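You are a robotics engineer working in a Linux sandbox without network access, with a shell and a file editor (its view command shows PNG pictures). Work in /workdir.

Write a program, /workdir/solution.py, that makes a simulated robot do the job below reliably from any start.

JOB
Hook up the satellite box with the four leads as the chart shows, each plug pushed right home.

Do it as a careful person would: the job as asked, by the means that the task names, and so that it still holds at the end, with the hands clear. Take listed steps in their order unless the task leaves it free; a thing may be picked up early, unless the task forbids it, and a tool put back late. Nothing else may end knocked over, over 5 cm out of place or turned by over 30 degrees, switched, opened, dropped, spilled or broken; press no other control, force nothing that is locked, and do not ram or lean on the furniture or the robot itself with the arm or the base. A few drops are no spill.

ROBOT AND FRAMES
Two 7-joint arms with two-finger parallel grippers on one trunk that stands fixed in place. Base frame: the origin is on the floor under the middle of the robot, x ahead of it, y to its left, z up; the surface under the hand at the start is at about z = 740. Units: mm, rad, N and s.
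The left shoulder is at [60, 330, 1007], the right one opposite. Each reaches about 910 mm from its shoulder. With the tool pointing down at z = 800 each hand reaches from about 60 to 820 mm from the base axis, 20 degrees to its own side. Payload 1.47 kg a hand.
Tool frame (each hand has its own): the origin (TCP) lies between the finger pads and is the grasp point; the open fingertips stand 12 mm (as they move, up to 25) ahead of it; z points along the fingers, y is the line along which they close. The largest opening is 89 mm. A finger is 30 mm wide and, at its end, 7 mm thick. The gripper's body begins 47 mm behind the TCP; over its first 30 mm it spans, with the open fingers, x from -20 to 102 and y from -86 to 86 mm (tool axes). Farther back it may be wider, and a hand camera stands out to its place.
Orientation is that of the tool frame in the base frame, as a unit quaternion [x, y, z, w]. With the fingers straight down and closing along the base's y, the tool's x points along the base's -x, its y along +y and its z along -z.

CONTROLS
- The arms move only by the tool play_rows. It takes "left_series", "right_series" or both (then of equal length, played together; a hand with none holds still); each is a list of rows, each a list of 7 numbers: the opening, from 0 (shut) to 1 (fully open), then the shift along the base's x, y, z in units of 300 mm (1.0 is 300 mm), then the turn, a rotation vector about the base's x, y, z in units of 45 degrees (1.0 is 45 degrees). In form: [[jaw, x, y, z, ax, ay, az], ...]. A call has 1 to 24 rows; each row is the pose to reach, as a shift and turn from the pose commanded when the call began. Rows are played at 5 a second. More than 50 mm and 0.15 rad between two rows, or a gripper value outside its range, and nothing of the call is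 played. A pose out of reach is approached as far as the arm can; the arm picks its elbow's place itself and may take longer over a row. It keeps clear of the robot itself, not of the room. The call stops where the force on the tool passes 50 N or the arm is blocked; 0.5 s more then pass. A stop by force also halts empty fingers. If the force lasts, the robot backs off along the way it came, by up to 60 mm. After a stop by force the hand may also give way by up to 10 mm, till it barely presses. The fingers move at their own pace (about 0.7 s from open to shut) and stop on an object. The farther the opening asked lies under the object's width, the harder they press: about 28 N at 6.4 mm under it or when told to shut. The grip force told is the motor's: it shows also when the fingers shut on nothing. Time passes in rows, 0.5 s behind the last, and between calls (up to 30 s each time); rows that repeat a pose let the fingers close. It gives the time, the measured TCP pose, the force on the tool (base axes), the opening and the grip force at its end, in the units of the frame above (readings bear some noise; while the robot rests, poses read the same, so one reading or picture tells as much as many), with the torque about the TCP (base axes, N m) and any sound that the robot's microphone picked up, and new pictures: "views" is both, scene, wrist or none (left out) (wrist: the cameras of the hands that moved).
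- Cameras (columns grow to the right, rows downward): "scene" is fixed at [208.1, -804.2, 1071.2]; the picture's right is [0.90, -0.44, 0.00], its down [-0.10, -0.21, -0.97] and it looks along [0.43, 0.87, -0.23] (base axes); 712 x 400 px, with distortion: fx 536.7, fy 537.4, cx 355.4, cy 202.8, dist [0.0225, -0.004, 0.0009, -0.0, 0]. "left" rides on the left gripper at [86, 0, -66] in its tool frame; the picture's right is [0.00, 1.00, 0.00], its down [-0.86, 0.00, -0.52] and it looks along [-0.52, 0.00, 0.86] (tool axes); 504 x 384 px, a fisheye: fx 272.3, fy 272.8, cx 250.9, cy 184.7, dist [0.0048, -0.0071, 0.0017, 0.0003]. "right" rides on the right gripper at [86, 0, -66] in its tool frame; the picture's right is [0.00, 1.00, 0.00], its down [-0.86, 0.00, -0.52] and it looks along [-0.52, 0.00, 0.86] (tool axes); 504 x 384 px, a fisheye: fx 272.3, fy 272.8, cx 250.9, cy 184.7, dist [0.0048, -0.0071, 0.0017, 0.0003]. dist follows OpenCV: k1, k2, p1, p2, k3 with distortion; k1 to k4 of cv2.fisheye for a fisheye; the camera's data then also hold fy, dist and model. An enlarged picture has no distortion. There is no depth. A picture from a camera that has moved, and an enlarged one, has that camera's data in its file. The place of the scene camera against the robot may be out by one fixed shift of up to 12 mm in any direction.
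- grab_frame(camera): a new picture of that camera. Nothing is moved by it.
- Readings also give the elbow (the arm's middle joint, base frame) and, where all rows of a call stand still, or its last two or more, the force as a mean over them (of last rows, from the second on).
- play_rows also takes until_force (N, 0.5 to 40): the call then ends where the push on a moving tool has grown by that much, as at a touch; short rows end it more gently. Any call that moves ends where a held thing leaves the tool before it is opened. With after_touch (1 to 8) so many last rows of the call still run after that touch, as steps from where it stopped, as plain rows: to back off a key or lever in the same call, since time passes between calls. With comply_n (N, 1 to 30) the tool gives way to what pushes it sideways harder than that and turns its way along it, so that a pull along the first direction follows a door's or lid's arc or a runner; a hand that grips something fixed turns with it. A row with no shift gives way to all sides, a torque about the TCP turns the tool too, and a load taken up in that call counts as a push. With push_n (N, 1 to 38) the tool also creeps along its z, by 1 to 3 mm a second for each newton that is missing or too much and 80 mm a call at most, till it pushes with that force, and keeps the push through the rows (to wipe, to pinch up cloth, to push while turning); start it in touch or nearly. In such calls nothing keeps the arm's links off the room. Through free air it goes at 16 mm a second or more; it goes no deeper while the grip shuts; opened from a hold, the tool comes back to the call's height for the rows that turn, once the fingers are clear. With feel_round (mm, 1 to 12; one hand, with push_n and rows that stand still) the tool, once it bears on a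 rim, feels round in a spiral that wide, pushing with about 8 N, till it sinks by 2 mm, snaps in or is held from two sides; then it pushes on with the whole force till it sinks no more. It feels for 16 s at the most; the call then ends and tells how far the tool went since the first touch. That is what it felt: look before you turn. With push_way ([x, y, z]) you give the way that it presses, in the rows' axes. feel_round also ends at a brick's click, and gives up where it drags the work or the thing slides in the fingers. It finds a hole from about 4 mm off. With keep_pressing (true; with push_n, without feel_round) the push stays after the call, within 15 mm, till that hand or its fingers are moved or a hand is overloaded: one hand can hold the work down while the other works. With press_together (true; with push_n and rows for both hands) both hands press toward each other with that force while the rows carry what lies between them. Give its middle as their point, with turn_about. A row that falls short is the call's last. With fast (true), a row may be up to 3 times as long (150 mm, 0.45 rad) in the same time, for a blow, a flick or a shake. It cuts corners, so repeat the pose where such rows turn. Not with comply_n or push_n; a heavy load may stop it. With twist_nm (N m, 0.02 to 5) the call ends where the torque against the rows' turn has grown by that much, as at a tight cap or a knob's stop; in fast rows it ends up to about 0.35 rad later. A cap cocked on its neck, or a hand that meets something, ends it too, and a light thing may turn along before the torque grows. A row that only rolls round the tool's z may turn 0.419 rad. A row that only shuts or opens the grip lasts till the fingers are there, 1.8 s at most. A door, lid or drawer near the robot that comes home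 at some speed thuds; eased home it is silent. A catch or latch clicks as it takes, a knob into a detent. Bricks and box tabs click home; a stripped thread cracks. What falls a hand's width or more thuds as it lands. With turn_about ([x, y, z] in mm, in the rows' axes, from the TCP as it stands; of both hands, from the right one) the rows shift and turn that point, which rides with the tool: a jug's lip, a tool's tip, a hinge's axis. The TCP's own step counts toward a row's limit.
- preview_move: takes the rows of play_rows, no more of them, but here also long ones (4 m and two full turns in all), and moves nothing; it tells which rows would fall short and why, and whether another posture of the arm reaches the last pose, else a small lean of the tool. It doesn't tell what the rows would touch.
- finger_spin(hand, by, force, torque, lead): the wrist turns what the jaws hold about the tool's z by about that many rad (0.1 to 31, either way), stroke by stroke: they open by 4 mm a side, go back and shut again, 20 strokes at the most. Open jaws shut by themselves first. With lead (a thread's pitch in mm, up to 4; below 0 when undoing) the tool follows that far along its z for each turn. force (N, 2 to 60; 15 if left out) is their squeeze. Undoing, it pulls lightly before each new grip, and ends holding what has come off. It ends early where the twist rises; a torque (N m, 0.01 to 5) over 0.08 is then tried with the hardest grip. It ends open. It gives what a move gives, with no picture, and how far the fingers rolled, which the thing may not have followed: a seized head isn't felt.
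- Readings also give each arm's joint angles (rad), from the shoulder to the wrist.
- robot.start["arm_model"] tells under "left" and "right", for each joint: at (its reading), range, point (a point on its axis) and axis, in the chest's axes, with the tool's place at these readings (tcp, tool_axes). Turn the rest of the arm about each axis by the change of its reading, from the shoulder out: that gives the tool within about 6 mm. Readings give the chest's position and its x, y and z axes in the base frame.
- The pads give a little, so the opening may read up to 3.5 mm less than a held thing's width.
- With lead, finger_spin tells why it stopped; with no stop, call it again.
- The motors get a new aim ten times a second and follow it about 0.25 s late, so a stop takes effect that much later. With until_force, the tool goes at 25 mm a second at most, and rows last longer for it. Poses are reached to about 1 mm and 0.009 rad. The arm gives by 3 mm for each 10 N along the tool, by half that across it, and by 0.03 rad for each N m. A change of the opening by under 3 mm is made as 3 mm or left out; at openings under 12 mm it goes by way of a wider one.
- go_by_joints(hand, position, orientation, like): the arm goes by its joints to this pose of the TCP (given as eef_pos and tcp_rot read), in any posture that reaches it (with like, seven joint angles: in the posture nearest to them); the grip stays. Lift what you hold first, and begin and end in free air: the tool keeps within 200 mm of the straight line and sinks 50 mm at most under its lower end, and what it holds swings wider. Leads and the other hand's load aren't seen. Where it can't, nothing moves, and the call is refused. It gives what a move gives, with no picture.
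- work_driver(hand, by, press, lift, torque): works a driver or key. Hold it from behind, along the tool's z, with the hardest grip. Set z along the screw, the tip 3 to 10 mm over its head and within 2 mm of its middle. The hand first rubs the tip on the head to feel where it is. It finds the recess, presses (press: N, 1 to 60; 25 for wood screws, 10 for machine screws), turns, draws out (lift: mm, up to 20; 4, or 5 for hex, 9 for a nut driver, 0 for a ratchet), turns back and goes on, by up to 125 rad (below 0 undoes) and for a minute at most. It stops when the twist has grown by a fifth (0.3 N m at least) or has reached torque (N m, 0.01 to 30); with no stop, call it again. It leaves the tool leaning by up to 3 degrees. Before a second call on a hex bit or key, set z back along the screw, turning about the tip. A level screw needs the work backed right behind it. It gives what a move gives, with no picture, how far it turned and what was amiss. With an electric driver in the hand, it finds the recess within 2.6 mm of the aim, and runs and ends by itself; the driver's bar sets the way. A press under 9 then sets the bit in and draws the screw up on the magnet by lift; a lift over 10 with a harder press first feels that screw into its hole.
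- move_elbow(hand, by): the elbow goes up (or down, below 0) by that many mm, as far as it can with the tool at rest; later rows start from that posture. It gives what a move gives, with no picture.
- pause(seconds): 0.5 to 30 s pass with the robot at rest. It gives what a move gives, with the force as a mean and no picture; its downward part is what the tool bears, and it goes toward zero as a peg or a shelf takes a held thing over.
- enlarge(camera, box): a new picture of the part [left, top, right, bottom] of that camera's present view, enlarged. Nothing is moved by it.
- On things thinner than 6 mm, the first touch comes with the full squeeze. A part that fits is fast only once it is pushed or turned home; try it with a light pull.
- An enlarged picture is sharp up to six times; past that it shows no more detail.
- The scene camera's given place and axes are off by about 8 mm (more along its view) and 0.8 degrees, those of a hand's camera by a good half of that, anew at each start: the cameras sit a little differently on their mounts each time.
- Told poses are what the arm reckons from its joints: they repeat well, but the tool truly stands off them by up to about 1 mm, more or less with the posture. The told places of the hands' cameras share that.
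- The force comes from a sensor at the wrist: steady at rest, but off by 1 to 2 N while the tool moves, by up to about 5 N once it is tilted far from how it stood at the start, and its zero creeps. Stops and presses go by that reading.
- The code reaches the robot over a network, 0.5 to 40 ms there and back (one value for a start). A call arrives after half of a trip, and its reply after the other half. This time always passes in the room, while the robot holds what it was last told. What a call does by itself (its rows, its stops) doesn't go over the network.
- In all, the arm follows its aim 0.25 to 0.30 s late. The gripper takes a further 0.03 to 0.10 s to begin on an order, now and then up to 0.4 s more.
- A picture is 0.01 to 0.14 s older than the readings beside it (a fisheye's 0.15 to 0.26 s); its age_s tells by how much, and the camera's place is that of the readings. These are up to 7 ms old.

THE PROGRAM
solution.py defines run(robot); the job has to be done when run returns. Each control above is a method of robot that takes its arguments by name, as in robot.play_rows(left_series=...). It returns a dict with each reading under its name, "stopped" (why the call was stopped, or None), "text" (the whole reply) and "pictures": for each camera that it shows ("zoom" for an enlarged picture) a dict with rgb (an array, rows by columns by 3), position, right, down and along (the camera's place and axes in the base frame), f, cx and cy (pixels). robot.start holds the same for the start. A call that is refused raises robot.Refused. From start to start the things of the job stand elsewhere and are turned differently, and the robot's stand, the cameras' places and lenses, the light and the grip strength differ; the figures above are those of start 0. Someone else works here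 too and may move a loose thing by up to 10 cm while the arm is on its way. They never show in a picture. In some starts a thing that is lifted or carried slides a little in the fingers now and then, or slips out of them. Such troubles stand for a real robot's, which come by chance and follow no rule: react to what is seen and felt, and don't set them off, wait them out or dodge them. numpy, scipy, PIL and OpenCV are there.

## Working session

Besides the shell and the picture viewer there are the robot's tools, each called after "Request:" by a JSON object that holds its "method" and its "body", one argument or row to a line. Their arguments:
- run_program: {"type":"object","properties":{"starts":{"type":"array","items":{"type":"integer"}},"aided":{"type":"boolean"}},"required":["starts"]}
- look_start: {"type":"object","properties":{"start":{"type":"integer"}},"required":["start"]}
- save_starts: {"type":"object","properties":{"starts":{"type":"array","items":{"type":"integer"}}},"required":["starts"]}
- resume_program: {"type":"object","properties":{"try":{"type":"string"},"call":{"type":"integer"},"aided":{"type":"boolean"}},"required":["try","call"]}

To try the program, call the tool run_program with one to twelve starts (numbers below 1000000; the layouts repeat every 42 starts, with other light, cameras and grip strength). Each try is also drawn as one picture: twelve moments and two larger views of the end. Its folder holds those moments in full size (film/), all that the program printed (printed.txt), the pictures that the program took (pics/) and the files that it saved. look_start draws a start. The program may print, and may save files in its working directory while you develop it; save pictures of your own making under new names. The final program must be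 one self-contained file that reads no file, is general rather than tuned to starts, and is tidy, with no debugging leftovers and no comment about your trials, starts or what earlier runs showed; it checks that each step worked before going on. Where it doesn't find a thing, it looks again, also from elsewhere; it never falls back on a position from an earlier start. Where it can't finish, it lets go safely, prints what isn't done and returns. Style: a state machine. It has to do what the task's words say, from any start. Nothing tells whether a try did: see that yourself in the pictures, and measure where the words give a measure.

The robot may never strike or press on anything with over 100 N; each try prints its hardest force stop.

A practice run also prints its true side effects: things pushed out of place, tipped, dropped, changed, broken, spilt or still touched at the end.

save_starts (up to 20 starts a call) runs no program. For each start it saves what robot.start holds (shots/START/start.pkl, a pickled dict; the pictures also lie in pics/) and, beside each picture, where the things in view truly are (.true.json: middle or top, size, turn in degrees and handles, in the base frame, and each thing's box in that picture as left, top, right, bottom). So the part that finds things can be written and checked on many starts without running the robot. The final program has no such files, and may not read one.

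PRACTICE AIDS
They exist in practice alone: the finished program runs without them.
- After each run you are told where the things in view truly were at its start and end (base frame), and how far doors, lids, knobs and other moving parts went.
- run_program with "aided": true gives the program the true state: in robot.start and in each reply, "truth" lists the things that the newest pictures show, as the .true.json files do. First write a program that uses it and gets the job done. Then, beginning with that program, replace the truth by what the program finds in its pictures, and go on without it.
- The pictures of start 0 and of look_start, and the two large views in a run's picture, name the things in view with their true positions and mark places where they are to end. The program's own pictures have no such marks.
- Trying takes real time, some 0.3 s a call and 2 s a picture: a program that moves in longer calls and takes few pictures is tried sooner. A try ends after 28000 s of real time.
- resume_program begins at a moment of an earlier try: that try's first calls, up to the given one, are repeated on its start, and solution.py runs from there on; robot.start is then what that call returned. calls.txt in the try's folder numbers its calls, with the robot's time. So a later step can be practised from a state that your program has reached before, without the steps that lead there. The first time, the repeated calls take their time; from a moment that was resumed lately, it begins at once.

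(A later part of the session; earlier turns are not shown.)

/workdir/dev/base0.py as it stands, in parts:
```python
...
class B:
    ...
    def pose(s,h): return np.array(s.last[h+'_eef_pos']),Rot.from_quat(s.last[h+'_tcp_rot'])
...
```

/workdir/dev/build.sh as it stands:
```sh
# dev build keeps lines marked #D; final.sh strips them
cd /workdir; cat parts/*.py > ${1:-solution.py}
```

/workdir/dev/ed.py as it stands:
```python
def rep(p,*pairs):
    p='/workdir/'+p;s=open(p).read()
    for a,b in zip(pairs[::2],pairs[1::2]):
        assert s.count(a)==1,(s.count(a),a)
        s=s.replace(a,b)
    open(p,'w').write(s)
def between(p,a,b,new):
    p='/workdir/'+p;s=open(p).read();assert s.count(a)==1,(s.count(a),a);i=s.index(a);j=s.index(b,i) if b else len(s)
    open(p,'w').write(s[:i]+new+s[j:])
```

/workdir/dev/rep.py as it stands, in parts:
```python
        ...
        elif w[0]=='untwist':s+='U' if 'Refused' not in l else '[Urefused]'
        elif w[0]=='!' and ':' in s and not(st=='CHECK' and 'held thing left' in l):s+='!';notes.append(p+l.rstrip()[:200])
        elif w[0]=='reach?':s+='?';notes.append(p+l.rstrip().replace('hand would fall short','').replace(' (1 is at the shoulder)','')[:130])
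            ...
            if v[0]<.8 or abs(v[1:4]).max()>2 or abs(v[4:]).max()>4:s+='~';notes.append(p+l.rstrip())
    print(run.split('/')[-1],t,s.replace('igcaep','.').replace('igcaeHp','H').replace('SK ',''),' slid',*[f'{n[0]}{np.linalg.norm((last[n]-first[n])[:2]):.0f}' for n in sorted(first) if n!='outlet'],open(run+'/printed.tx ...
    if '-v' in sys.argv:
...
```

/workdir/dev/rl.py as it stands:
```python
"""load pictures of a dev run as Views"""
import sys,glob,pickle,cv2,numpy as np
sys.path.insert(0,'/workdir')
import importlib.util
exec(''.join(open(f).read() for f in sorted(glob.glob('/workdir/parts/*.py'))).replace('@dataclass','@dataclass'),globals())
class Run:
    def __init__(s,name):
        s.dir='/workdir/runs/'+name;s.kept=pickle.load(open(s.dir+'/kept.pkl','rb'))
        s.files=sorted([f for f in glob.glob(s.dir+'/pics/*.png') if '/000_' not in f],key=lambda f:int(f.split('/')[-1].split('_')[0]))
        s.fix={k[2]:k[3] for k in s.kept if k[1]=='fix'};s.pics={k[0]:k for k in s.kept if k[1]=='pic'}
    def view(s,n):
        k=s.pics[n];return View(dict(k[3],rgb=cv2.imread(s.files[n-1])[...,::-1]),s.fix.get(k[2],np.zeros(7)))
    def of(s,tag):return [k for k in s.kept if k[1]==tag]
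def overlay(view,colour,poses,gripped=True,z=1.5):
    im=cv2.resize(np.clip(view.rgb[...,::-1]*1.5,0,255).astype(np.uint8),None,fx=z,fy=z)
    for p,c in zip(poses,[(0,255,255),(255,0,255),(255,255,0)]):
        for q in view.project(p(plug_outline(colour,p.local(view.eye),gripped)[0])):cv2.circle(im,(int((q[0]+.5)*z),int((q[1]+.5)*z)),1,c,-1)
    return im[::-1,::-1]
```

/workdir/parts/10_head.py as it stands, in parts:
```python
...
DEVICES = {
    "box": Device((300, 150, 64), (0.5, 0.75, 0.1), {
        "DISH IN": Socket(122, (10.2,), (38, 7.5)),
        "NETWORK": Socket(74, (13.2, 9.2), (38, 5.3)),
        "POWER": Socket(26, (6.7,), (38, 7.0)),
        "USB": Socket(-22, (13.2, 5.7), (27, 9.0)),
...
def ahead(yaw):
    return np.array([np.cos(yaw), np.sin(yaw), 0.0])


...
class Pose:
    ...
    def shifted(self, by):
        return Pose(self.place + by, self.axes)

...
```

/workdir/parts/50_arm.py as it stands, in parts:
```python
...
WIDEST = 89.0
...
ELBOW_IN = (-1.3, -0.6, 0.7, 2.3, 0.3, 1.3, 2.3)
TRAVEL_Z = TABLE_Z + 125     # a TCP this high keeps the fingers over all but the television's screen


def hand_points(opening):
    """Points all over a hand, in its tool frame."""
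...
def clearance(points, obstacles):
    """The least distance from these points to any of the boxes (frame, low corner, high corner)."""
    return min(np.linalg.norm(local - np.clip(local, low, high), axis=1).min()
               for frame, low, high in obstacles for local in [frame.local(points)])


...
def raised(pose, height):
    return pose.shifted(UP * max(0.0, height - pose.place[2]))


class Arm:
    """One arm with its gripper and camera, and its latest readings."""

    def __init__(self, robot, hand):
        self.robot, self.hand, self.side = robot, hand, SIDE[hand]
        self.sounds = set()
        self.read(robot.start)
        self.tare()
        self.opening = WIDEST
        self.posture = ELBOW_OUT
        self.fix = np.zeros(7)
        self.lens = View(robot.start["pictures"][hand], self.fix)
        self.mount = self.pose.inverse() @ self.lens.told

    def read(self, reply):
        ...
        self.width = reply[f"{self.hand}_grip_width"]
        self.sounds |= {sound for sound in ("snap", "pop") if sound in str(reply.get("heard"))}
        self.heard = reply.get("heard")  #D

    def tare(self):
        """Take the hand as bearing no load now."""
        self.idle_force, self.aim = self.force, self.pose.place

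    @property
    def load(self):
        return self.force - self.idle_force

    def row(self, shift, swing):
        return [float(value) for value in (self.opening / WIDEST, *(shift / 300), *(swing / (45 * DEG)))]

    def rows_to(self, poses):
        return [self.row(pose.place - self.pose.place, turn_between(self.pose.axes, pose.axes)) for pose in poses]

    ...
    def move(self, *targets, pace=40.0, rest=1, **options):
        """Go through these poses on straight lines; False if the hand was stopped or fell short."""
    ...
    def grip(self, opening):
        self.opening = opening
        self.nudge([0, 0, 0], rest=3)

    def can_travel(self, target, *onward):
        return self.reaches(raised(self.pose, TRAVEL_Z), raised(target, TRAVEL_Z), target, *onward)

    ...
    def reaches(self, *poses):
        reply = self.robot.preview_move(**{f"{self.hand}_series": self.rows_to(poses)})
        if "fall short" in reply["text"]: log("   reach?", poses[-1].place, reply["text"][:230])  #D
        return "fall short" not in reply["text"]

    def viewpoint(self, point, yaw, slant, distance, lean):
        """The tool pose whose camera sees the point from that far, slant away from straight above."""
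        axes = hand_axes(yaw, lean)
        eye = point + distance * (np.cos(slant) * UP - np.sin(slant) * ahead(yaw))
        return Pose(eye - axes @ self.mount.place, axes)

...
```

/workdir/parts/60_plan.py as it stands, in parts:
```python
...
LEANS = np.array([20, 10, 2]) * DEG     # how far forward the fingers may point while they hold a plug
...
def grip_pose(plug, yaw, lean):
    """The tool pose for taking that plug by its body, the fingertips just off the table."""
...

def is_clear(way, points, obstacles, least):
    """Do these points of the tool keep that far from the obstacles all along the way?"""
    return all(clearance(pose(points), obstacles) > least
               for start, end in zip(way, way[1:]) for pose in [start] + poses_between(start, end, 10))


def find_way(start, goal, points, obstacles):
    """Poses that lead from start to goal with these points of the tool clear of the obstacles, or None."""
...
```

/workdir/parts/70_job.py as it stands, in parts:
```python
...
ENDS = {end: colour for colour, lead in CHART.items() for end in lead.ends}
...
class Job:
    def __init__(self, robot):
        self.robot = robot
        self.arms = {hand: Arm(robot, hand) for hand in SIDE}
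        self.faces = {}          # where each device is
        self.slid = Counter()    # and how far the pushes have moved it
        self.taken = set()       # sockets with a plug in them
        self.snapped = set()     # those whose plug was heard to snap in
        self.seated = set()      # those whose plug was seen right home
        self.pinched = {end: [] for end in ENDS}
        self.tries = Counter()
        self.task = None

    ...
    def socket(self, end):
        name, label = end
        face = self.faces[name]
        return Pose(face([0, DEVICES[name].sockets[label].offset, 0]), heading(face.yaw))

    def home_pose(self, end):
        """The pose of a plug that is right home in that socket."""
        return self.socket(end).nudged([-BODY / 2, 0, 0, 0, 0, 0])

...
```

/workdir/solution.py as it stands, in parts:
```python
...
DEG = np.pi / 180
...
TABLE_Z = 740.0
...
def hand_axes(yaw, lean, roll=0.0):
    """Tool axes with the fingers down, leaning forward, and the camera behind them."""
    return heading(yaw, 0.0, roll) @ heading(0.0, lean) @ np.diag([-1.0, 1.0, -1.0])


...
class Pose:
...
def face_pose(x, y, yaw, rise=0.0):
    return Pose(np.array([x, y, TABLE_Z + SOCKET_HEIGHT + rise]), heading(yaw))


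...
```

```bash
cd /workdir/dev; cat > /tmp/e6.py <<'E'
from ed import *
A='parts/50_arm.py';J='parts/70_job.py';P='parts/60_plan.py'
s=open('/workdir/'+P).read();i=s.index('def is_clear(');moved=s[i:];open('/workdir/'+P,'w').write(s[:i])
rep(A,'class Arm:',moved+'class Arm:','def __init__(self, robot, hand):','def __init__(self, robot, hand, obstacles):',
'''        self.sounds = set()
''','''        self.obstacles = obstacles
        self.sounds = set()
''','and its latest readings."""','and its latest readings.  obstacles() tells what is in its way."""',
'''    return min(np.linalg.norm(local - np.clip(local, low, high), axis=1).min()
               for frame, low, high in obstacles for local in [frame.local(points)])
''','''    return min((np.linalg.norm(local - np.clip(local, low, high), axis=1).min()
                for frame, low, high in obstacles for local in [frame.local(points)]), default=np.inf)
''')
between(A,'    def can_travel(','    @property\n    def twisted','''    def way_to(self, target):
        """Poses that lead from over the hand's place across, round the television's screen, and down to the target."""
        start, goal = raised(self.pose, TRAVEL_Z), raised(target, TRAVEL_Z)
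        way = find_way(start, goal, hand_points(WIDEST), self.obstacles())
        return (way or [raised(start, OVERHEAD_Z), raised(goal, OVERHEAD_Z)]) + [target]

    def can_travel(self, target, *onward):
        return self.reaches(raised(self.pose, TRAVEL_Z), *self.way_to(target), *onward)

    def travel(self, target, opening=WIDEST):
        """Go up, across and down to that pose; the fingers take the opening once they are up."""
        for _ in range(2):       # a move ends early where a thing leaves the fingers
            if self.pose.place[2] < TRAVEL_Z - 10:
                self.move(raised(self.pose, TRAVEL_Z), pace=25, rest=0)
        self.opening = opening
        return self.move(*self.way_to(target), rest=2)

''')
rep(A,"but the television's screen\n","but the television's screen\nOVERHEAD_Z = TABLE_Z + 240   # and this high, over that too\n")
E
PYTHONPATH=. python3 /tmp/e6.py; sh build.sh; python3 -m py_compile ../solution.py; python3 - <<'E'
import sys,time; sys.path.insert(0,'/workdir/dev')
from rl import *
j=Job.__new__(Job);j.faces={'box':face_pose(690,168,.17),'television':face_pose(673,-92,0),'speaker':face_pose(811,-255,-.46),'outlet':face_pose(684,440,0)};j.taken=set(ENDS)
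class R: start=pickle.load(open('/workdir/shots/27/start.pkl','rb'))
a=Arm(R,'right',j.obstacles);s=j.socket(('speaker','INPUT'))
for lean,d in ((12, 185), (22, 185), (22, 215), (22, 250)):
    for yaw in (s.yaw,0):
        p=a.viewpoint(s.place,yaw,(lean+28)*DEG,d,lean*DEG);print(p.place,clearance(p(hand_points(89)),j.obstacles()))
for lean in LEANS:
  g=grip_pose(j.home_pose(('speaker','INPUT')),s.yaw,lean)
  print([round(clearance(raised(g,z)(hand_points(o)),j.obstacles()[1:3])) for z in(0,830,865) for o in (12,22,89)])
a.pose=g;t=time.time();w=a.way_to(Pose(np.array([370.,-230,1020]),hand_axes(0,0)));print([p.place for p in w],time.time()-t)
E
```

```text
[ 793.6 -245.8  870.3] 0.0
[ 791.3 -254.5  870.3] 0.0
[ 779.2 -238.7  865.5] 0.0
[ 775.2 -254.5  865.5] 6.59023651375378
[ 758.6 -228.5  884.7] 0.0
[ 752.2 -254.5  884.7] 27.451949472694047
[ 734.5 -216.6  907.2] 12.622412388416429
[ 725.4 -254.5  907.2] 49.659889457838794
[0, 0, 0, 0, 0, 0, 7, 7, 0]
[0, 0, 0, 0, 0, 0, 9, 8, 0]
[0, 0, 0, 0, 0, 0, 11, 11, 0]
[array([ 370.0, -230.0, 1020.0]), array([ 370.0, -230.0, 1020.0])] 0.0362088680267334
```

```bash
cd /workdir/dev; python3 - <<'E'
import sys,time; sys.path.insert(0,'/workdir/dev')
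from rl import *
j=Job.__new__(Job);j.faces={'box':face_pose(690,168,.17),'television':face_pose(673,-92,0),'speaker':face_pose(811,-255,-.46),'outlet':face_pose(684,440,0)};j.taken=set(ENDS)
s=j.socket(('speaker','INPUT'))
g=grip_pose(j.home_pose(('speaker','INPUT')),s.yaw,LEANS[0]);print(g.place)
h=hand_points(12)
for f,lo,hi in j.obstacles()[1:3]:
    l=f.local(g(h));d=np.linalg.norm(l-np.clip(l,lo,hi),axis=1);k=d.argmin();print(lo,hi,d[k],h[k],g(h[k]))
import json
for st in range(42):
    T={}
    for f in glob.glob(f'/workdir/shots/{st}/pics/*.true.json'):
        for t in json.load(open(f)): T[t['name']]=t
    if 'speaker' in T and 'portable television' in T:
        F={n:(lambda t,y:face_pose(*(np.array(t['centre'])-ahead(y)*DEVICES[n].size[1]/2)[:2],y))(T[m],(T[m]['yaw']+90)*DEG) for n,m in(('television','portable television'),('speaker','speaker'))}
        j.faces=F;j.taken=set();g=grip_pose(j.home_pose(('speaker','INPUT')),F['speaker'].yaw,LEANS[0])
        c=[round(clearance(g.shifted(ahead(F['speaker'].yaw)*k)(hand_points(22)),[o])) for k in(0,20) for o in j.obstacles()[:2]]
        if min(c)<25:print(st,round(F['speaker'].yaw/DEG),c)
E
```

```text
[ 786.7 -242.9  798.6]
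(0, -69.0, -36.0) (163, 69.0, 28.0) 2.9521901027690376 [125.0  22.0 -47.0] [ 676.8 -164.0  800.0]
(118, -85, 28.0) (163, 85, 154.0) 0.1138181627534891 [ -13.3   62.0 -104.3] [ 793.5 -177.1  901.2]Traceback (most recent call last):
  File "<stdin>", line 13, in <module>
TypeError: string indices must be integers, not 'str'
```

```bash
cd /workdir/dev; cat > /tmp/e7.py <<'E'
from ed import *
A='parts/50_arm.py'
rep(A,'goal, hand_points(WIDEST), self.obst','goal, hand_points(self.opening), self.obst','once they are up."""','once they are clear."""',
'''        self.opening = opening
        return self.move(*self.way_to(target), rest=2)
''','''        if clearance(self.pose(hand_points(opening)), self.obstacles()) > 5:
            self.opening = opening
        arrived = self.move(*self.way_to(target), rest=2)
        if arrived and self.opening != opening:
            self.grip(opening)
        return arrived
''')
rep('parts/70_job.py','Arm(robot, hand)','Arm(robot, hand, self.obstacles)')
E
PYTHONPATH=. python3 /tmp/e7.py; sh build.sh; python3 -m py_compile ../solution.py
```

```text
(no output)
```

Request:
{"method": "run_program", "body": {
  "starts": [127,131,132,133,134,136,137,138,139,141,135,153]
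}}

```text
start 127: the program ran to its end; ended at 730 s after 555 calls; force stops 1, the hardest at 60 N; side effects: none; picture: runs/024_start127/film.png
truly, at the start (base frame, mm): red lead middle [436.0, 250.0, 743.0]; red plug middle [591.0, 357.0, 746.0], turned -106.0 degrees; red plug middle [513.0, 77.0, 747.0], turned -106.0 degrees; white lead middle [455.0, 119.0, 743.0]; white plug middle [539.0, 198.0, 747.0], turned -91.0 degrees; white plug middle [536.0, 38.0, 747.0], turned -91.0 degrees; yellow lead middle [343.0, -225.0, 743.0]; yellow plug middle [443.0, -168.0, 746.0], turned -104.0 degrees; yellow plug middle [404.0, -323.0, 746.0], turned -104.0 degrees; green lead middle [279.0, -290.0, 724.0]; green plug middle [356.0, -90.0, 746.0], turned -76.0 degrees; green plug middle [442.0, -429.0, 746.0], turned -78.0 degrees; satellite box middle [686.0, -39.0, 772.0], turned -91.0 degrees; portable television middle [672.0, -309.0, 835.0], turned -93.0 degrees; speaker middle [635.0, -474.0, 780.0], turned -86.0 degrees
truly, at the end (base frame, mm): red lead middle [482.0, 129.0, 753.0]; red plug middle [570.0, 267.0, 776.0], turned -90.0 degrees; red plug middle [638.0, 2.0, 776.0], turned -94.0 degrees; white lead middle [528.0, 146.0, 760.0]; white plug middle [569.0, 213.0, 776.0], turned -90.0 degrees; white plug middle [651.0, 99.0, 776.0], turned -97.0 degrees; yellow lead middle [517.0, -196.0, 763.0]; yellow plug middle [620.0, -141.0, 776.0], turned -97.0 degrees; yellow plug middle [580.0, -274.0, 776.0], turned -93.0 degrees; green lead middle [479.0, -279.0, 751.0]; green plug middle [629.0, -92.0, 776.0], turned -97.0 degrees; green plug middle [555.0, -479.0, 776.0], turned -86.0 degrees; speaker middle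 [638.0, -474.0, 780.0], turned -86.0 degrees; portable television middle [675.0, -309.0, 835.0], turned -93.0 degrees

start 131: the program ran to its end; ended at 865 s after 693 calls; force stops 0; side effects: none; picture: runs/024_start131/film.png
truly, at the start (base frame, mm): red lead middle [472.0, 402.0, 742.0]; red plug middle [606.0, 535.0, 746.0], turned -95.0 degrees; red plug middle [578.0, 246.0, 746.0], turned -95.0 degrees; white lead middle [408.0, 253.0, 744.0]; white plug middle [509.0, 309.0, 748.0], turned -105.0 degrees; white plug middle [467.0, 154.0, 747.0], turned -105.0 degrees; yellow lead middle [408.0, -72.0, 743.0]; yellow plug middle [491.0, 9.0, 746.0], turned -90.0 degrees; yellow plug middle [491.0, -152.0, 746.0], turned -90.0 degrees; green lead middle [390.0, -135.0, 742.0]; green plug middle [465.0, 67.0, 746.0], turned -75.0 degrees; green plug middle [558.0, -270.0, 746.0], turned -75.0 degrees; portable television middle [721.0, -101.0, 835.0], turned -91.0 degrees; speaker middle [679.0, -264.0, 780.0], turned -90.0 degrees; satellite box middle [709.0, 174.0, 772.0], turned -85.0 degrees
truly, at the end (base frame, mm): red lead middle [499.0, 330.0, 752.0]; red plug middle [620.0, 467.0, 776.0], turned -90.0 degrees; red plug middle [622.0, 194.0, 775.0], turned -86.0 degrees; white lead middle [532.0, 350.0, 761.0]; white plug middle [619.0, 413.0, 776.0], turned -90.0 degrees; white plug middle [615.0, 290.0, 776.0], turned -85.0 degrees; yellow lead middle [552.0, -10.0, 761.0]; yellow plug middle [633.0, 49.0, 776.0], turned -86.0 degrees; yellow plug middle [644.0, -64.0, 776.0], turned -94.0 degrees; green lead middle [491.0, -79.0, 751.0]; green plug middle [632.0, 99.0, 776.0], turned -86.0 degrees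; green plug middle [598.0, -264.0, 776.0], turned -90.0 degrees; speaker middle [681.0, -264.0, 780.0], turned -90.0 degrees

start 132: the program ran to its end; ended at 807 s after 644 calls; force stops 0; side effects: none; picture: runs/024_start132/film.png
truly, at the start (base frame, mm): red lead middle [372.0, 408.0, 743.0]; red plug middle [513.0, 533.0, 746.0], turned -98.0 degrees; red plug middle [473.0, 246.0, 746.0], turned -102.0 degrees; white lead middle [360.0, 258.0, 743.0]; white plug middle [469.0, 305.0, 747.0], turned -106.0 degrees; white plug middle [411.0, 157.0, 747.0], turned -110.0 degrees; yellow lead middle [313.0, -50.0, 743.0]; yellow plug middle [381.0, 43.0, 746.0], turned -81.0 degrees; yellow plug middle [408.0, -115.0, 746.0], turned -80.0 degrees; green lead middle [302.0, -55.0, 736.0]; green plug middle [455.0, 97.0, 746.0], turned -99.0 degrees; green plug middle [399.0, -248.0, 746.0], turned -99.0 degrees; portable television middle [702.0, -100.0, 835.0], turned -91.0 degrees; satellite box middle [673.0, 156.0, 772.0], turned -93.0 degrees; speaker middle [664.0, -292.0, 780.0], turned -97.0 degrees
truly, at the end (base frame, mm): red lead middle [458.0, 330.0, 753.0]; red plug middle [569.0, 467.0, 775.0], turned -90.0 degrees; red plug middle [589.0, 187.0, 776.0], turned -93.0 degrees; white lead middle [502.0, 331.0, 759.0]; white plug middle [569.0, 413.0, 776.0], turned -90.0 degrees; white plug middle [593.0, 282.0, 776.0], turned -91.0 degrees; yellow lead middle [509.0, -15.0, 761.0]; yellow plug middle [580.0, 41.0, 776.0], turned -94.0 degrees; yellow plug middle [609.0, -66.0, 776.0], turned -91.0 degrees; green lead middle [462.0, -86.0, 751.0]; green plug middle [585.0, 91.0, 776.0], turned -93.0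 degrees; green plug middle [584.0, -283.0, 776.0], turned -97.0 degrees; speaker middle [667.0, -292.0, 780.0], turned -97.0 degrees; portable television middle [705.0, -100.0, 835.0], turned -92.0 degrees

start 133: the program ran to its end; ended at 715 s after 570 calls; force stops 0; side effects: none; picture: runs/024_start133/film.png
truly, at the start (base frame, mm): red lead middle [297.0, 170.0, 735.0]; red plug middle [430.0, 303.0, 746.0], turned -95.0 degrees; red plug middle [402.0, 14.0, 746.0], turned -95.0 degrees; white lead middle [394.0, 219.0, 743.0]; white plug middle [504.0, 254.0, 747.0], turned -116.0 degrees; white plug middle [434.0, 110.0, 747.0], turned -116.0 degrees; yellow lead middle [387.0, -237.0, 743.0]; yellow plug middle [445.0, -137.0, 746.0], turned -75.0 degrees; yellow plug middle [488.0, -292.0, 746.0], turned -74.0 degrees; green lead middle [333.0, -257.0, 742.0]; green plug middle [427.0, -62.0, 746.0], turned -80.0 degrees; green plug middle [489.0, -407.0, 746.0], turned -80.0 degrees; satellite box middle [627.0, 2.0, 772.0], turned -92.0 degrees
truly, at the end (base frame, mm): red lead middle [436.0, 175.0, 753.0]; red plug middle [570.0, 317.0, 776.0], turned -90.0 degrees; red plug middle [543.0, 30.0, 776.0], turned -91.0 degrees; white lead middle [474.0, 199.0, 761.0]; white plug middle [569.0, 263.0, 776.0], turned -90.0 degrees; white plug middle [545.0, 126.0, 776.0], turned -91.0 degrees; yellow lead middle [469.0, -173.0, 762.0]; yellow plug middle [539.0, -115.0, 776.0], turned -92.0 degrees; yellow plug middle [570.0, -220.0, 776.0], turned -90.0 degrees; green lead middle [455.0, -237.0, 751.0]; green plug middle [543.0, -66.0, 776.0], turned -91.0 degrees; green plug middle [621.0, -416.0, 776.0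], turned -102.0 degrees; portable television middle [667.0, -250.0, 835.0], turned -90.0 degrees; speaker middle [702.0, -433.0, 780.0], turned -102.0 degrees

start 134: the program ran to its end; ended at 775 s after 612 calls; force stops 0; side effects: none; picture: runs/024_start134/film.png
truly, at the start (base frame, mm): red lead middle [322.0, 219.0, 742.0]; red plug middle [486.0, 320.0, 746.0], turned -108.0 degrees; red plug middle [392.0, 46.0, 746.0], turned -109.0 degrees; white lead middle [265.0, 102.0, 744.0]; white plug middle [367.0, 154.0, 747.0], turned -108.0 degrees; white plug middle [320.0, 0.0, 747.0], turned -107.0 degrees; yellow lead middle [360.0, -276.0, 743.0]; yellow plug middle [418.0, -177.0, 746.0], turned -74.0 degrees; yellow plug middle [462.0, -331.0, 746.0], turned -74.0 degrees; green lead middle [260.0, -184.0, 737.0]; green plug middle [424.0, -37.0, 746.0], turned -104.0 degrees; green plug middle [339.0, -376.0, 746.0], turned -104.0 degrees; portable television middle [617.0, -246.0, 835.0], turned -91.0 degrees; satellite box middle [610.0, 18.0, 772.0], turned -88.0 degrees; speaker middle [644.0, -441.0, 780.0], turned -110.0 degrees
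truly, at the end (base frame, mm): red lead middle [416.0, 207.0, 752.0]; red plug middle [520.0, 317.0, 776.0], turned -90.0 degrees; red plug middle [524.0, 40.0, 776.0], turned -87.0 degrees; white lead middle [435.0, 199.0, 759.0]; white plug middle [519.0, 263.0, 776.0], turned -90.0 degrees; white plug middle [520.0, 136.0, 776.0], turned -87.0 degrees; yellow lead middle [441.0, -159.0, 761.0]; yellow plug middle [531.0, -106.0, 776.0], turned -88.0 degrees; yellow plug middle [523.0, -213.0, 776.0], turned -91.0 degrees; green lead middle [421.0, -230.0, 753.0]; green plug middle [531.0, -56.0, 776.0], turned -87.0 degrees; green plug middle [568.0, -413.0, 776.0], turned -110.0 degrees; speaker middle [646.0, -441.0, 780.0], turned -110.0 degrees; portable television middle [619.0, -246.0, 835.0], turned -92.0 degrees

start 136: the program ran to its end; ended at 815 s after 648 calls; force stops 0; side effects: none; picture: runs/024_start136/film.png
truly, at the start (base frame, mm): red lead middle [431.0, 262.0, 742.0]; red plug middle [563.0, 397.0, 746.0], turned -95.0 degrees; red plug middle [539.0, 108.0, 746.0], turned -95.0 degrees; white lead middle [481.0, 225.0, 743.0]; white plug middle [567.0, 301.0, 747.0], turned -93.0 degrees; white plug middle [560.0, 141.0, 747.0], turned -93.0 degrees; yellow lead middle [429.0, -173.0, 745.0]; yellow plug middle [540.0, -127.0, 746.0], turned -106.0 degrees; yellow plug middle [480.0, -264.0, 747.0], turned -102.0 degrees; green lead middle [457.0, -151.0, 742.0]; green plug middle [573.0, 31.0, 746.0], turned -84.0 degrees; green plug middle [595.0, -318.0, 746.0], turned -87.0 degrees; portable television middle [716.0, -200.0, 835.0], turned -90.0 degrees; satellite box middle [720.0, 59.0, 772.0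], turned -98.0 degrees
truly, at the end (base frame, mm): red lead middle [510.0, 240.0, 752.0]; red plug middle [620.0, 367.0, 776.0], turned -90.0 degrees; red plug middle [648.0, 101.0, 775.0], turned -99.0 degrees; white lead middle [557.0, 251.0, 760.0]; white plug middle [620.0, 313.0, 776.0], turned -90.0 degrees; white plug middle [664.0, 195.0, 776.0], turned -99.0 degrees; yellow lead middle [539.0, -100.0, 762.0]; yellow plug middle [625.0, -43.0, 775.0], turned -100.0 degrees; yellow plug middle [621.0, -169.0, 776.0], turned -90.0 degrees; green lead middle [525.0, -143.0, 752.0]; green plug middle [635.0, 6.0, 776.0], turned -99.0 degrees; green plug middle [668.0, -345.0, 776.0], turned -117.0 degrees; portable television middle [718.0, -200.0, 835.0], turned -91.0 degrees; speaker middle [742.0, -383.0, 780.0], turned -117.0 degrees

start 137: the program ran to its end; ended at 711 s after 574 calls; force stops 0; side effects: none; picture: runs/024_start137/film.png
truly, at the start (base frame, mm): red lead middle [329.0, 201.0, 742.0]; red plug middle [375.0, 384.0, 746.0], turned -64.0 degrees; red plug middle [500.0, 122.0, 746.0], turned -64.0 degrees; white lead middle [438.0, 232.0, 743.0]; white plug middle [503.0, 327.0, 747.0], turned -78.0 degrees; white plug middle [536.0, 171.0, 747.0], turned -78.0 degrees; yellow lead middle [413.0, -103.0, 743.0]; yellow plug middle [520.0, -61.0, 746.0], turned -113.0 degrees; yellow plug middle [458.0, -209.0, 746.0], turned -113.0 degrees; green lead middle [338.0, -195.0, 742.0]; green plug middle [441.0, -5.0, 746.0], turned -83.0 degrees; green plug middle [486.0, -352.0, 746.0], turned -83.0 degrees; portable television middle [670.0, -192.0, 835.0], turned -87.0 degrees; satellite box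 middle [678.0, 69.0, 772.0], turned -85.0 degrees; speaker middle [726.0, -372.0, 780.0], turned -101.0 degrees
truly, at the end (base frame, mm): red lead middle [460.0, 219.0, 752.0]; red plug middle [570.0, 367.0, 776.0], turned -90.0 degrees; red plug middle [590.0, 87.0, 776.0], turned -85.0 degrees; white lead middle [492.0, 244.0, 762.0]; white plug middle [569.0, 313.0, 776.0], turned -90.0 degrees; white plug middle [582.0, 183.0, 776.0], turned -85.0 degrees; yellow lead middle [503.0, -110.0, 761.0]; yellow plug middle [602.0, -58.0, 776.0], turned -86.0 degrees; yellow plug middle [575.0, -165.0, 776.0], turned -87.0 degrees; green lead middle [493.0, -179.0, 752.0]; green plug middle [601.0, -8.0, 776.0], turned -85.0 degrees; green plug middle [646.0, -356.0, 776.0], turned -101.0 degrees; portable television middle [673.0, -191.0, 835.0], turned -88.0 degrees; speaker middle [728.0, -372.0, 780.0], turned -101.0 degrees

start 138: the program ran to its end; ended at 760 s after 572 calls; force stops 0; side effects: none; picture: runs/024_start138/film.png
truly, at the start (base frame, mm): red lead middle [401.0, 231.0, 742.0]; red plug middle [513.0, 383.0, 746.0], turned -87.0 degrees; red plug middle [530.0, 94.0, 746.0], turned -87.0 degrees; white lead middle [368.0, 60.0, 744.0]; white plug middle [424.0, 161.0, 748.0], turned -72.0 degrees; white plug middle [470.0, 8.0, 747.0], turned -73.0 degrees; yellow lead middle [437.0, -242.0, 743.0]; yellow plug middle [455.0, -128.0, 746.0], turned -53.0 degrees; yellow plug middle [551.0, -255.0, 746.0], turned -53.0 degrees; green lead middle [398.0, -235.0, 742.0]; green plug middle [489.0, -39.0, 746.0], turned -79.0 degrees; green plug middle [554.0, -383.0, 746.0], turned -79.0 degrees; portable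 television middle [721.0, -244.0, 835.0], turned -93.0 degrees; speaker middle [671.0, -408.0, 780.0], turned -92.0 degrees; satellite box middle [707.0, 15.0, 772.0], turned -86.0 degrees
truly, at the end (base frame, mm): red lead middle [499.0, 175.0, 753.0]; red plug middle [620.0, 317.0, 776.0], turned -90.0 degrees; red plug middle [618.0, 35.0, 776.0], turned -86.0 degrees; white lead middle [531.0, 196.0, 762.0]; white plug middle [619.0, 263.0, 776.0], turned -90.0 degrees; white plug middle [611.0, 130.0, 776.0], turned -86.0 degrees; yellow lead middle [547.0, -162.0, 760.0]; yellow plug middle [628.0, -110.0, 776.0], turned -87.0 degrees; yellow plug middle [639.0, -208.0, 776.0], turned -93.0 degrees; green lead middle [479.0, -231.0, 752.0]; green plug middle [627.0, -61.0, 776.0], turned -86.0 degrees; green plug middle [590.0, -405.0, 776.0], turned -92.0 degrees; speaker middle [673.0, -408.0, 780.0], turned -92.0 degrees

start 139: the program ran to its end; ended at 700 s after 569 calls; force stops 0; side effects: none; picture: runs/024_start139/film.png
truly, at the start (base frame, mm): red lead middle [482.0, 278.0, 742.0]; red plug middle [630.0, 395.0, 746.0], turned -102.0 degrees; red plug middle [569.0, 111.0, 746.0], turned -102.0 degrees; white lead middle [497.0, 232.0, 743.0]; white plug middle [582.0, 309.0, 747.0], turned -92.0 degrees; white plug middle [577.0, 149.0, 747.0], turned -91.0 degrees; yellow lead middle [504.0, -202.0, 743.0]; yellow plug middle [557.0, -100.0, 746.0], turned -71.0 degrees; yellow plug middle [609.0, -251.0, 746.0], turned -71.0 degrees; green lead middle [455.0, -178.0, 742.0]; green plug middle [615.0, -33.0, 746.0], turned -102.0 degrees; green plug middle [543.0, -376.0, 746.0], turned -102.0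 degrees; portable television middle [775.0, -192.0, 835.0], turned -95.0 degrees; speaker middle [746.0, -383.0, 780.0], turned -112.0 degrees; satellite box middle [738.0, 69.0, 772.0], turned -89.0 degrees
truly, at the end (base frame, mm): red lead middle [539.0, 232.0, 753.0]; red plug middle [670.0, 367.0, 776.0], turned -90.0 degrees; red plug middle [651.0, 93.0, 776.0], turned -89.0 degrees; white lead middle [574.0, 254.0, 761.0]; white plug middle [669.0, 313.0, 776.0], turned -90.0 degrees; white plug middle [649.0, 189.0, 776.0], turned -88.0 degrees; yellow lead middle [583.0, -107.0, 761.0]; yellow plug middle [654.0, -52.0, 776.0], turned -90.0 degrees; yellow plug middle [683.0, -153.0, 776.0], turned -94.0 degrees; green lead middle [532.0, -161.0, 752.0]; green plug middle [656.0, -2.0, 776.0], turned -89.0 degrees; green plug middle [670.0, -353.0, 776.0], turned -112.0 degrees; speaker middle [747.0, -384.0, 780.0], turned -112.0 degrees

start 141: the program ran to its end; ended at 730 s after 588 calls; force stops 0; side effects: none; picture: runs/024_start141/film.png
truly, at the start (base frame, mm): red lead middle [446.0, 416.0, 742.0]; red plug middle [613.0, 505.0, 746.0], turned -112.0 degrees; red plug middle [503.0, 237.0, 746.0], turned -112.0 degrees; white lead middle [505.0, 345.0, 743.0]; white plug middle [569.0, 442.0, 747.0], turned -77.0 degrees; white plug middle [604.0, 285.0, 747.0], turned -77.0 degrees; yellow lead middle [527.0, -94.0, 743.0]; yellow plug middle [575.0, 11.0, 746.0], turned -68.0 degrees; yellow plug middle [634.0, -137.0, 746.0], turned -68.0 degrees; green lead middle [443.0, -83.0, 742.0]; green plug middle [529.0, 115.0, 746.0], turned -78.0 degrees; green plug middle [603.0, -227.0, 746.0],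 turned -78.0 degrees; portable television middle [781.0, -106.0, 835.0], turned -96.0 degrees; speaker middle [786.0, -285.0, 780.0], turned -103.0 degrees
truly, at the end (base frame, mm): red lead middle [546.0, 333.0, 752.0]; red plug middle [670.0, 467.0, 776.0], turned -90.0 degrees; red plug middle [666.0, 195.0, 775.0], turned -90.0 degrees; white lead middle [583.0, 353.0, 761.0]; white plug middle [669.0, 413.0, 776.0], turned -90.0 degrees; white plug middle [666.0, 291.0, 776.0], turned -90.0 degrees; yellow lead middle [601.0, -9.0, 761.0]; yellow plug middle [666.0, 49.0, 776.0], turned -90.0 degrees; yellow plug middle [707.0, -62.0, 776.0], turned -99.0 degrees; green lead middle [561.0, -75.0, 752.0]; green plug middle [669.0, 99.0, 776.0], turned -90.0 degrees; green plug middle [706.0, -267.0, 776.0], turned -103.0 degrees

start 135: the program ran to its end; ended at 792 s after 645 calls; force stops 0; side effects: none; picture: runs/024_start135/film.png
truly, at the start (base frame, mm): red lead middle [289.0, 273.0, 743.0]; red plug middle [407.0, 425.0, 746.0], turned -89.0 degrees; red plug middle [413.0, 137.0, 746.0], turned -85.0 degrees; white lead middle [297.0, 191.0, 743.0]; white plug middle [394.0, 257.0, 747.0], turned -98.0 degrees; white plug middle [365.0, 102.0, 747.0], turned -96.0 degrees; yellow lead middle [382.0, -217.0, 743.0]; yellow plug middle [430.0, -112.0, 746.0], turned -69.0 degrees; yellow plug middle [489.0, -261.0, 746.0], turned -69.0 degrees; green lead middle [270.0, -67.0, 738.0]; green plug middle [456.0, 63.0, 746.0], turned -113.0 degrees; green plug middle [322.0, -260.0, 746.0], turned -113.0 degrees; portable television middle [634.0, -163.0, 835.0], turned -95.0 degrees; satellite box middle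 [598.0, 107.0, 772.0], turned -90.0 degrees; hook-up chart middle [811.0, 165.0, 909.0], turned -91.0 degrees; speaker middle [652.0, -340.0, 780.0], turned -100.0 degrees
truly, at the end (base frame, mm): red lead middle [394.0, 279.0, 753.0]; red plug middle [520.0, 417.0, 776.0], turned -90.0 degrees; red plug middle [510.0, 133.0, 776.0], turned -90.0 degrees; white lead middle [431.0, 298.0, 760.0]; white plug middle [520.0, 363.0, 776.0], turned -90.0 degrees; white plug middle [510.0, 229.0, 776.0], turned -90.0 degrees; yellow lead middle [451.0, -72.0, 761.0]; yellow plug middle [509.0, -12.0, 776.0], turned -91.0 degrees; yellow plug middle [562.0, -122.0, 776.0], turned -98.0 degrees; green lead middle [418.0, -155.0, 753.0]; green plug middle [512.0, 37.0, 776.0], turned -90.0 degrees; green plug middle [572.0, -326.0, 776.0], turned -100.0 degrees; speaker middle [654.0, -340.0, 780.0], turned -100.0 degrees; portable television middle [654.0, -167.0, 835.0], turned -99.0 degrees

start 153: the program ran to its end; ended at 788 s after 650 calls; force stops 0; side effects: none; picture: runs/024_start153/film.png
truly, at the start (base frame, mm): red lead middle [373.0, 285.0, 726.0]; red plug middle [526.0, 389.0, 746.0], turned -106.0 degrees; red plug middle [444.0, 111.0, 747.0], turned -106.0 degrees; white lead middle [500.0, 259.0, 743.0]; white plug middle [596.0, 323.0, 747.0], turned -100.0 degrees; white plug middle [568.0, 166.0, 747.0], turned -100.0 degrees; yellow lead middle [436.0, -63.0, 744.0]; yellow plug middle [521.0, 28.0, 747.0], turned -79.0 degrees; yellow plug middle [516.0, -136.0, 747.0], turned -83.0 degrees; green lead middle [495.0, -55.0, 742.0]; green plug middle [615.0, 125.0, 746.0], turned -88.0 degrees; green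 plug middle [627.0, -225.0, 746.0], turned -88.0 degrees
truly, at the end (base frame, mm): red lead middle [549.0, 320.0, 753.0]; red plug middle [670.0, 467.0, 776.0], turned -90.0 degrees; red plug middle [668.0, 191.0, 776.0], turned -81.0 degrees; white lead middle [578.0, 347.0, 761.0]; white plug middle [669.0, 413.0, 776.0], turned -90.0 degrees; white plug middle [653.0, 286.0, 776.0], turned -81.0 degrees; yellow lead middle [599.0, -5.0, 760.0]; yellow plug middle [691.0, 47.0, 776.0], turned -82.0 degrees; yellow plug middle [680.0, -57.0, 776.0], turned -94.0 degrees; green lead middle [602.0, -67.0, 752.0]; green plug middle [686.0, 97.0, 776.0], turned -81.0 degrees; green plug middle [781.0, -241.0, 776.0], turned -116.0 degrees
```

```bash
cd /workdir && sed -i "s/st=='CHECK' and 'held/st in('CHECK','RELEASE') and 'held/; s/s.replace('igcaep','.')/s.replace('U','').replace('igcae?Hp','H').replace('igcaep','.')/" dev/rep.py && python3 dev/rep.py 024 ; grep "  ! " runs/024_*/log.txt | grep -v "held thing" | cut -c6-270; grep -B14 -A32 "passed its limit" runs/024_start127/log.txt | cut -c1-170
```

```text
024_start127 t723 Yb:H* Yt:.>* Wo:.* Gb:H* Gs:.>* Ro:.*[gap-1.0 0.9] Wb:H* Rb:igcae!p>>[NOSNAP][search] V F  slid b40 s3 t3 
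024_start131 t862 Wb:igcae??Hp* Wo:.* Yt:.>>*[gap0.7 0.92]gp>[NOSNAP] Gb:H* Rb:i[CLEAR] Ro:.* Gs:.>* Rb:H* Yb:i[CLEAR] Yb:H[NOSNAP][gap4.1 0.91]gHp* V F  slid b5 s2 t17 
024_start132 t804 Yb:H* Wb:H* Wo:.* Yt:.>* Gb:H* Gs:.>* Ro:.* Rb:i[CLEAR]! Rb:i[CLEAR]! Rb:i[CLEAR] Rb:H* V[gap0.8 0.97] F  slid b5 s3 t4 
024_start133 t706 Yb:H* Wb:H* Wo:.* Yt:.>* Gb:H* Rb:H* Ro:.* Gs:.>* V F  slid b6 s4 t1 
024_start134 t772 Yt:.>* Yb:H* Wo:.* Gb:H* Gs:.>* Ro:.* Rb:H* Wb:i[CLEAR]! Wb:i[CLEAR] Wb:H* V F  slid b6 s2 t3 
024_start135 t789 Yb:H* Yt:.>>*[gap0.7 0.92]gp>[NOSNAP] Wo:.* Wb:i??gcaeHp* Gb:H* Rb:i[CLEAR]! Ro:.* Gs:.>* Rb:i[CLEAR] Rb:H* V F  slid b3 s2 t20 
024_start136 t812 Wb:H* Yt:.>* Yb:H* Wo:.*[gap-0.8 0.94] Rb:H>>[NOSNAP]gHp[NOSNAP] Gb:H* Gs:.* Ro:.* V F  slid b12 s2 t2 
024_start137 t708 Yb:H* Wo:.* Wb:H* Yt:.>* Gb:H* Rb:H* Ro:.* Gs:.>* V[gap-1.4 0.97] F  slid b5 s1 t3 
024_start138 t753 Yb:H* Yt:.>>* Wo:.* Gb:H* Gs:.>* Ro:.* Wb:H* Rb:H* V F  slid b4 s2 t13 
024_start139 t697 Wb:H* Wo:.* Yt:.>* Gb:H* Yb:H* Rb:H* Ro:.* Gs:.>* V F  slid b5 s2 t2 
024_start141 t727 Wo:.* Wb:igcae??Hp* Yb:H* Yt:.>>*[gap0.7 0.91]gp>[NOSNAP] Gb:H* Rb:H* Ro:.* Gs:.* V F  slid b2 s1 t15 
024_start153 t784 Yb:H* Wb:igcae??Hp* Yt:.>>*[gap0.7 0.91]gp>[NOSNAP] Gb:i??gcaeHp* Rb:igcae??Hp* Gs:[search].>* Wo:i???[CLEAR]? Wo:.* Ro:.* V F  slid b4 s2 t21 
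024_start127/log.txt:   ! right stopped in row 19 (right hand): the force on the tool passed its limit at 60 N (the readin snap [ 562.0 -101.1  862.4] [-3.6 -1.0 -0.2] []
024_start132/log.txt:   ! left stopped in row 3 (left hand): the force on the tool changed by as much as was asked; the c None [500.3 250.7 778.1] [0.6 0.0 0.0] []
024_start132/log.txt:   ! left stopped in row 2 (left hand): the force on the tool changed by as much as was asked; the c None [460.2 251.5 769.3] [ 0.2 -0.5  2.6] []
024_start134/log.txt:   ! left stopped in row 2 (left hand): the force on the tool changed by as much as was asked; the c None [444.4  61.6 768.6] [0.1 0.1 1.7] []
024_start135/log.txt:   ! left stopped in row 2 (left hand): the force on the tool changed by as much as was asked; the c None [392.9 208.2 769.0] [-0.3 -0.1  0.8] []
024_start141/log.txt:   ! right None None [660.5  89.1 869.9] [ 0.3 -0.1  0.0] ['right hand out of reach, approached as far as the arm can: row 5 (row 5: the arm is stretched; short by 8.0 mm and 0.105 rad)']
024_start153/log.txt:   ! right None None [674.1  84.6 869.7] [ 0.0  0.1 -0.2] ['right hand out of reach, approached as far as the arm can: row 5 (row 5: the arm is stretched; short by 13.0 mm and 0.14 rad)']
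       [-3.2 -0.1  0.5] [ 0.2 -0.0  0.2]
       [-2.3 -0.3  0.4] [0.2 0.0 0.2]
       [-1.4 -0.7  0.2] [ 0.2 -0.0  0.2]
       [-0.0  0.3  0.1] [ 0.2 -0.1  0.2]
       [ 0.8  0.0 -0.1] [ 0.2 -0.1  0.3]
       [ 1.8  0.3 -0.2] [-0.6 -0.6  0.3]
       [ 3.3  0.1 -0.2] [-2.3  0.3  0.5]
       [ 3.3  0.1 -0.2] [-2.3  0.3  0.5]
       [ 3.9 -0.3 -0.3] [-3.0  0.4 -0.8]
       [ 4.5 -0.3 -0.2] [-4.8  0.7  0.6]
       [ 5.3 -0.4 -0.4] [-6.7  1.5  0.9]
       [ 5.9  0.0 -0.3] [-8.0  0.9  0.6]
       [ 7.1 -0.1 -0.1] [-9.1  1.2  1.1]
BRACE ('red', ('box', 'POWER')) @505 p74 t659
   ! right stopped in row 19 (right hand): the force on the tool passed its limit at 60 N (the readin snap [ 562.0 -101.1  862.4] [-3.6 -1.0 -0.2] []
PUSH ('red', ('box', 'POWER')) @507 p74 t663
       [ 7.1 -0.1 -0.1] [-9.1  1.2  1.1]
    shove 9
       [26.0 11.4 -2.2] [-20.5   4.8   5.9]
       [26.0 11.5 -2.3] [-20.1   3.5   4.2]
       [26.0 11.4 -2.3] [-16.9   2.1   1.7]
    shove 13
       [40.3 11.1 -2.3] [-14.3   1.1   0.3]
   PUSHED red ('box', 'POWER') False [40.3 11.1 -2.3] [-14.3   1.2   0.3]
RELEASE ('red', ('box', 'POWER')) @511 p74 t668
   parked right [ 0.7 -0.8 -0.8  2.3 -0.5  1.5 -2.9]
CHECK ('red', ('box', 'POWER')) @519 p74 t682
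   face box 0.28 0.95
   search box 0.92 [654.0 -24.0 773.9]
   face box 0.84 0.96
   socket [653.7   2.3 776.8] -7.0 moved [-3.5  0.5  3.0] mid [725.0 -32.7 776.7]
   SEAT ('box', 'POWER') 0.4 0.9 [-0.4 -1.1 -0.0]
CHOOSE ('red', ('box', 'POWER')) @528 p77 t695
VERIFY ('red', ('box', 'POWER')) @528 p77 t695
   SEAT ('outlet', 'POWER') -0.2 0.9 [ 0.2 -0.3  0.0]
   face box 0.91 0.96
   socket [653.5   2.3 776.6] -7.1 moved [-0.2 -0.0 -0.3] mid [724.8 -32.7 776.2]
   SEAT ('box', 'POWER') 0.4 0.9 [-0.4 -1.1 -0.0]
   SEAT ('outlet', 'DISH') 0.0 0.96 [-0.0  0.1  0.0]
   face box 0.85 0.93
   socket [665.9  97.5 776.4] -7.2 moved [ 0.6 -0.0 -0.2] mid [725.0 -32.9 776.3]
   SEAT ('box', 'DISH IN') 0.6 0.97 [-0.6 -0.2  0.0]
   parked left [ 0.5 -0.7 -0.5  2.4 -0.3  1.4 -3.0]
   face box 0.85 0.82
   socket [ 635.7 -143.2  776.0] -7.1 moved [ 0.2 -0.7 -0.6] mid [724.9 -33.4 775.8]
   SEAT ('box', 'VIDEO') 0.2 0.91 [-0.2  0.4 -0.0]
   face television 0.94 0.9
```

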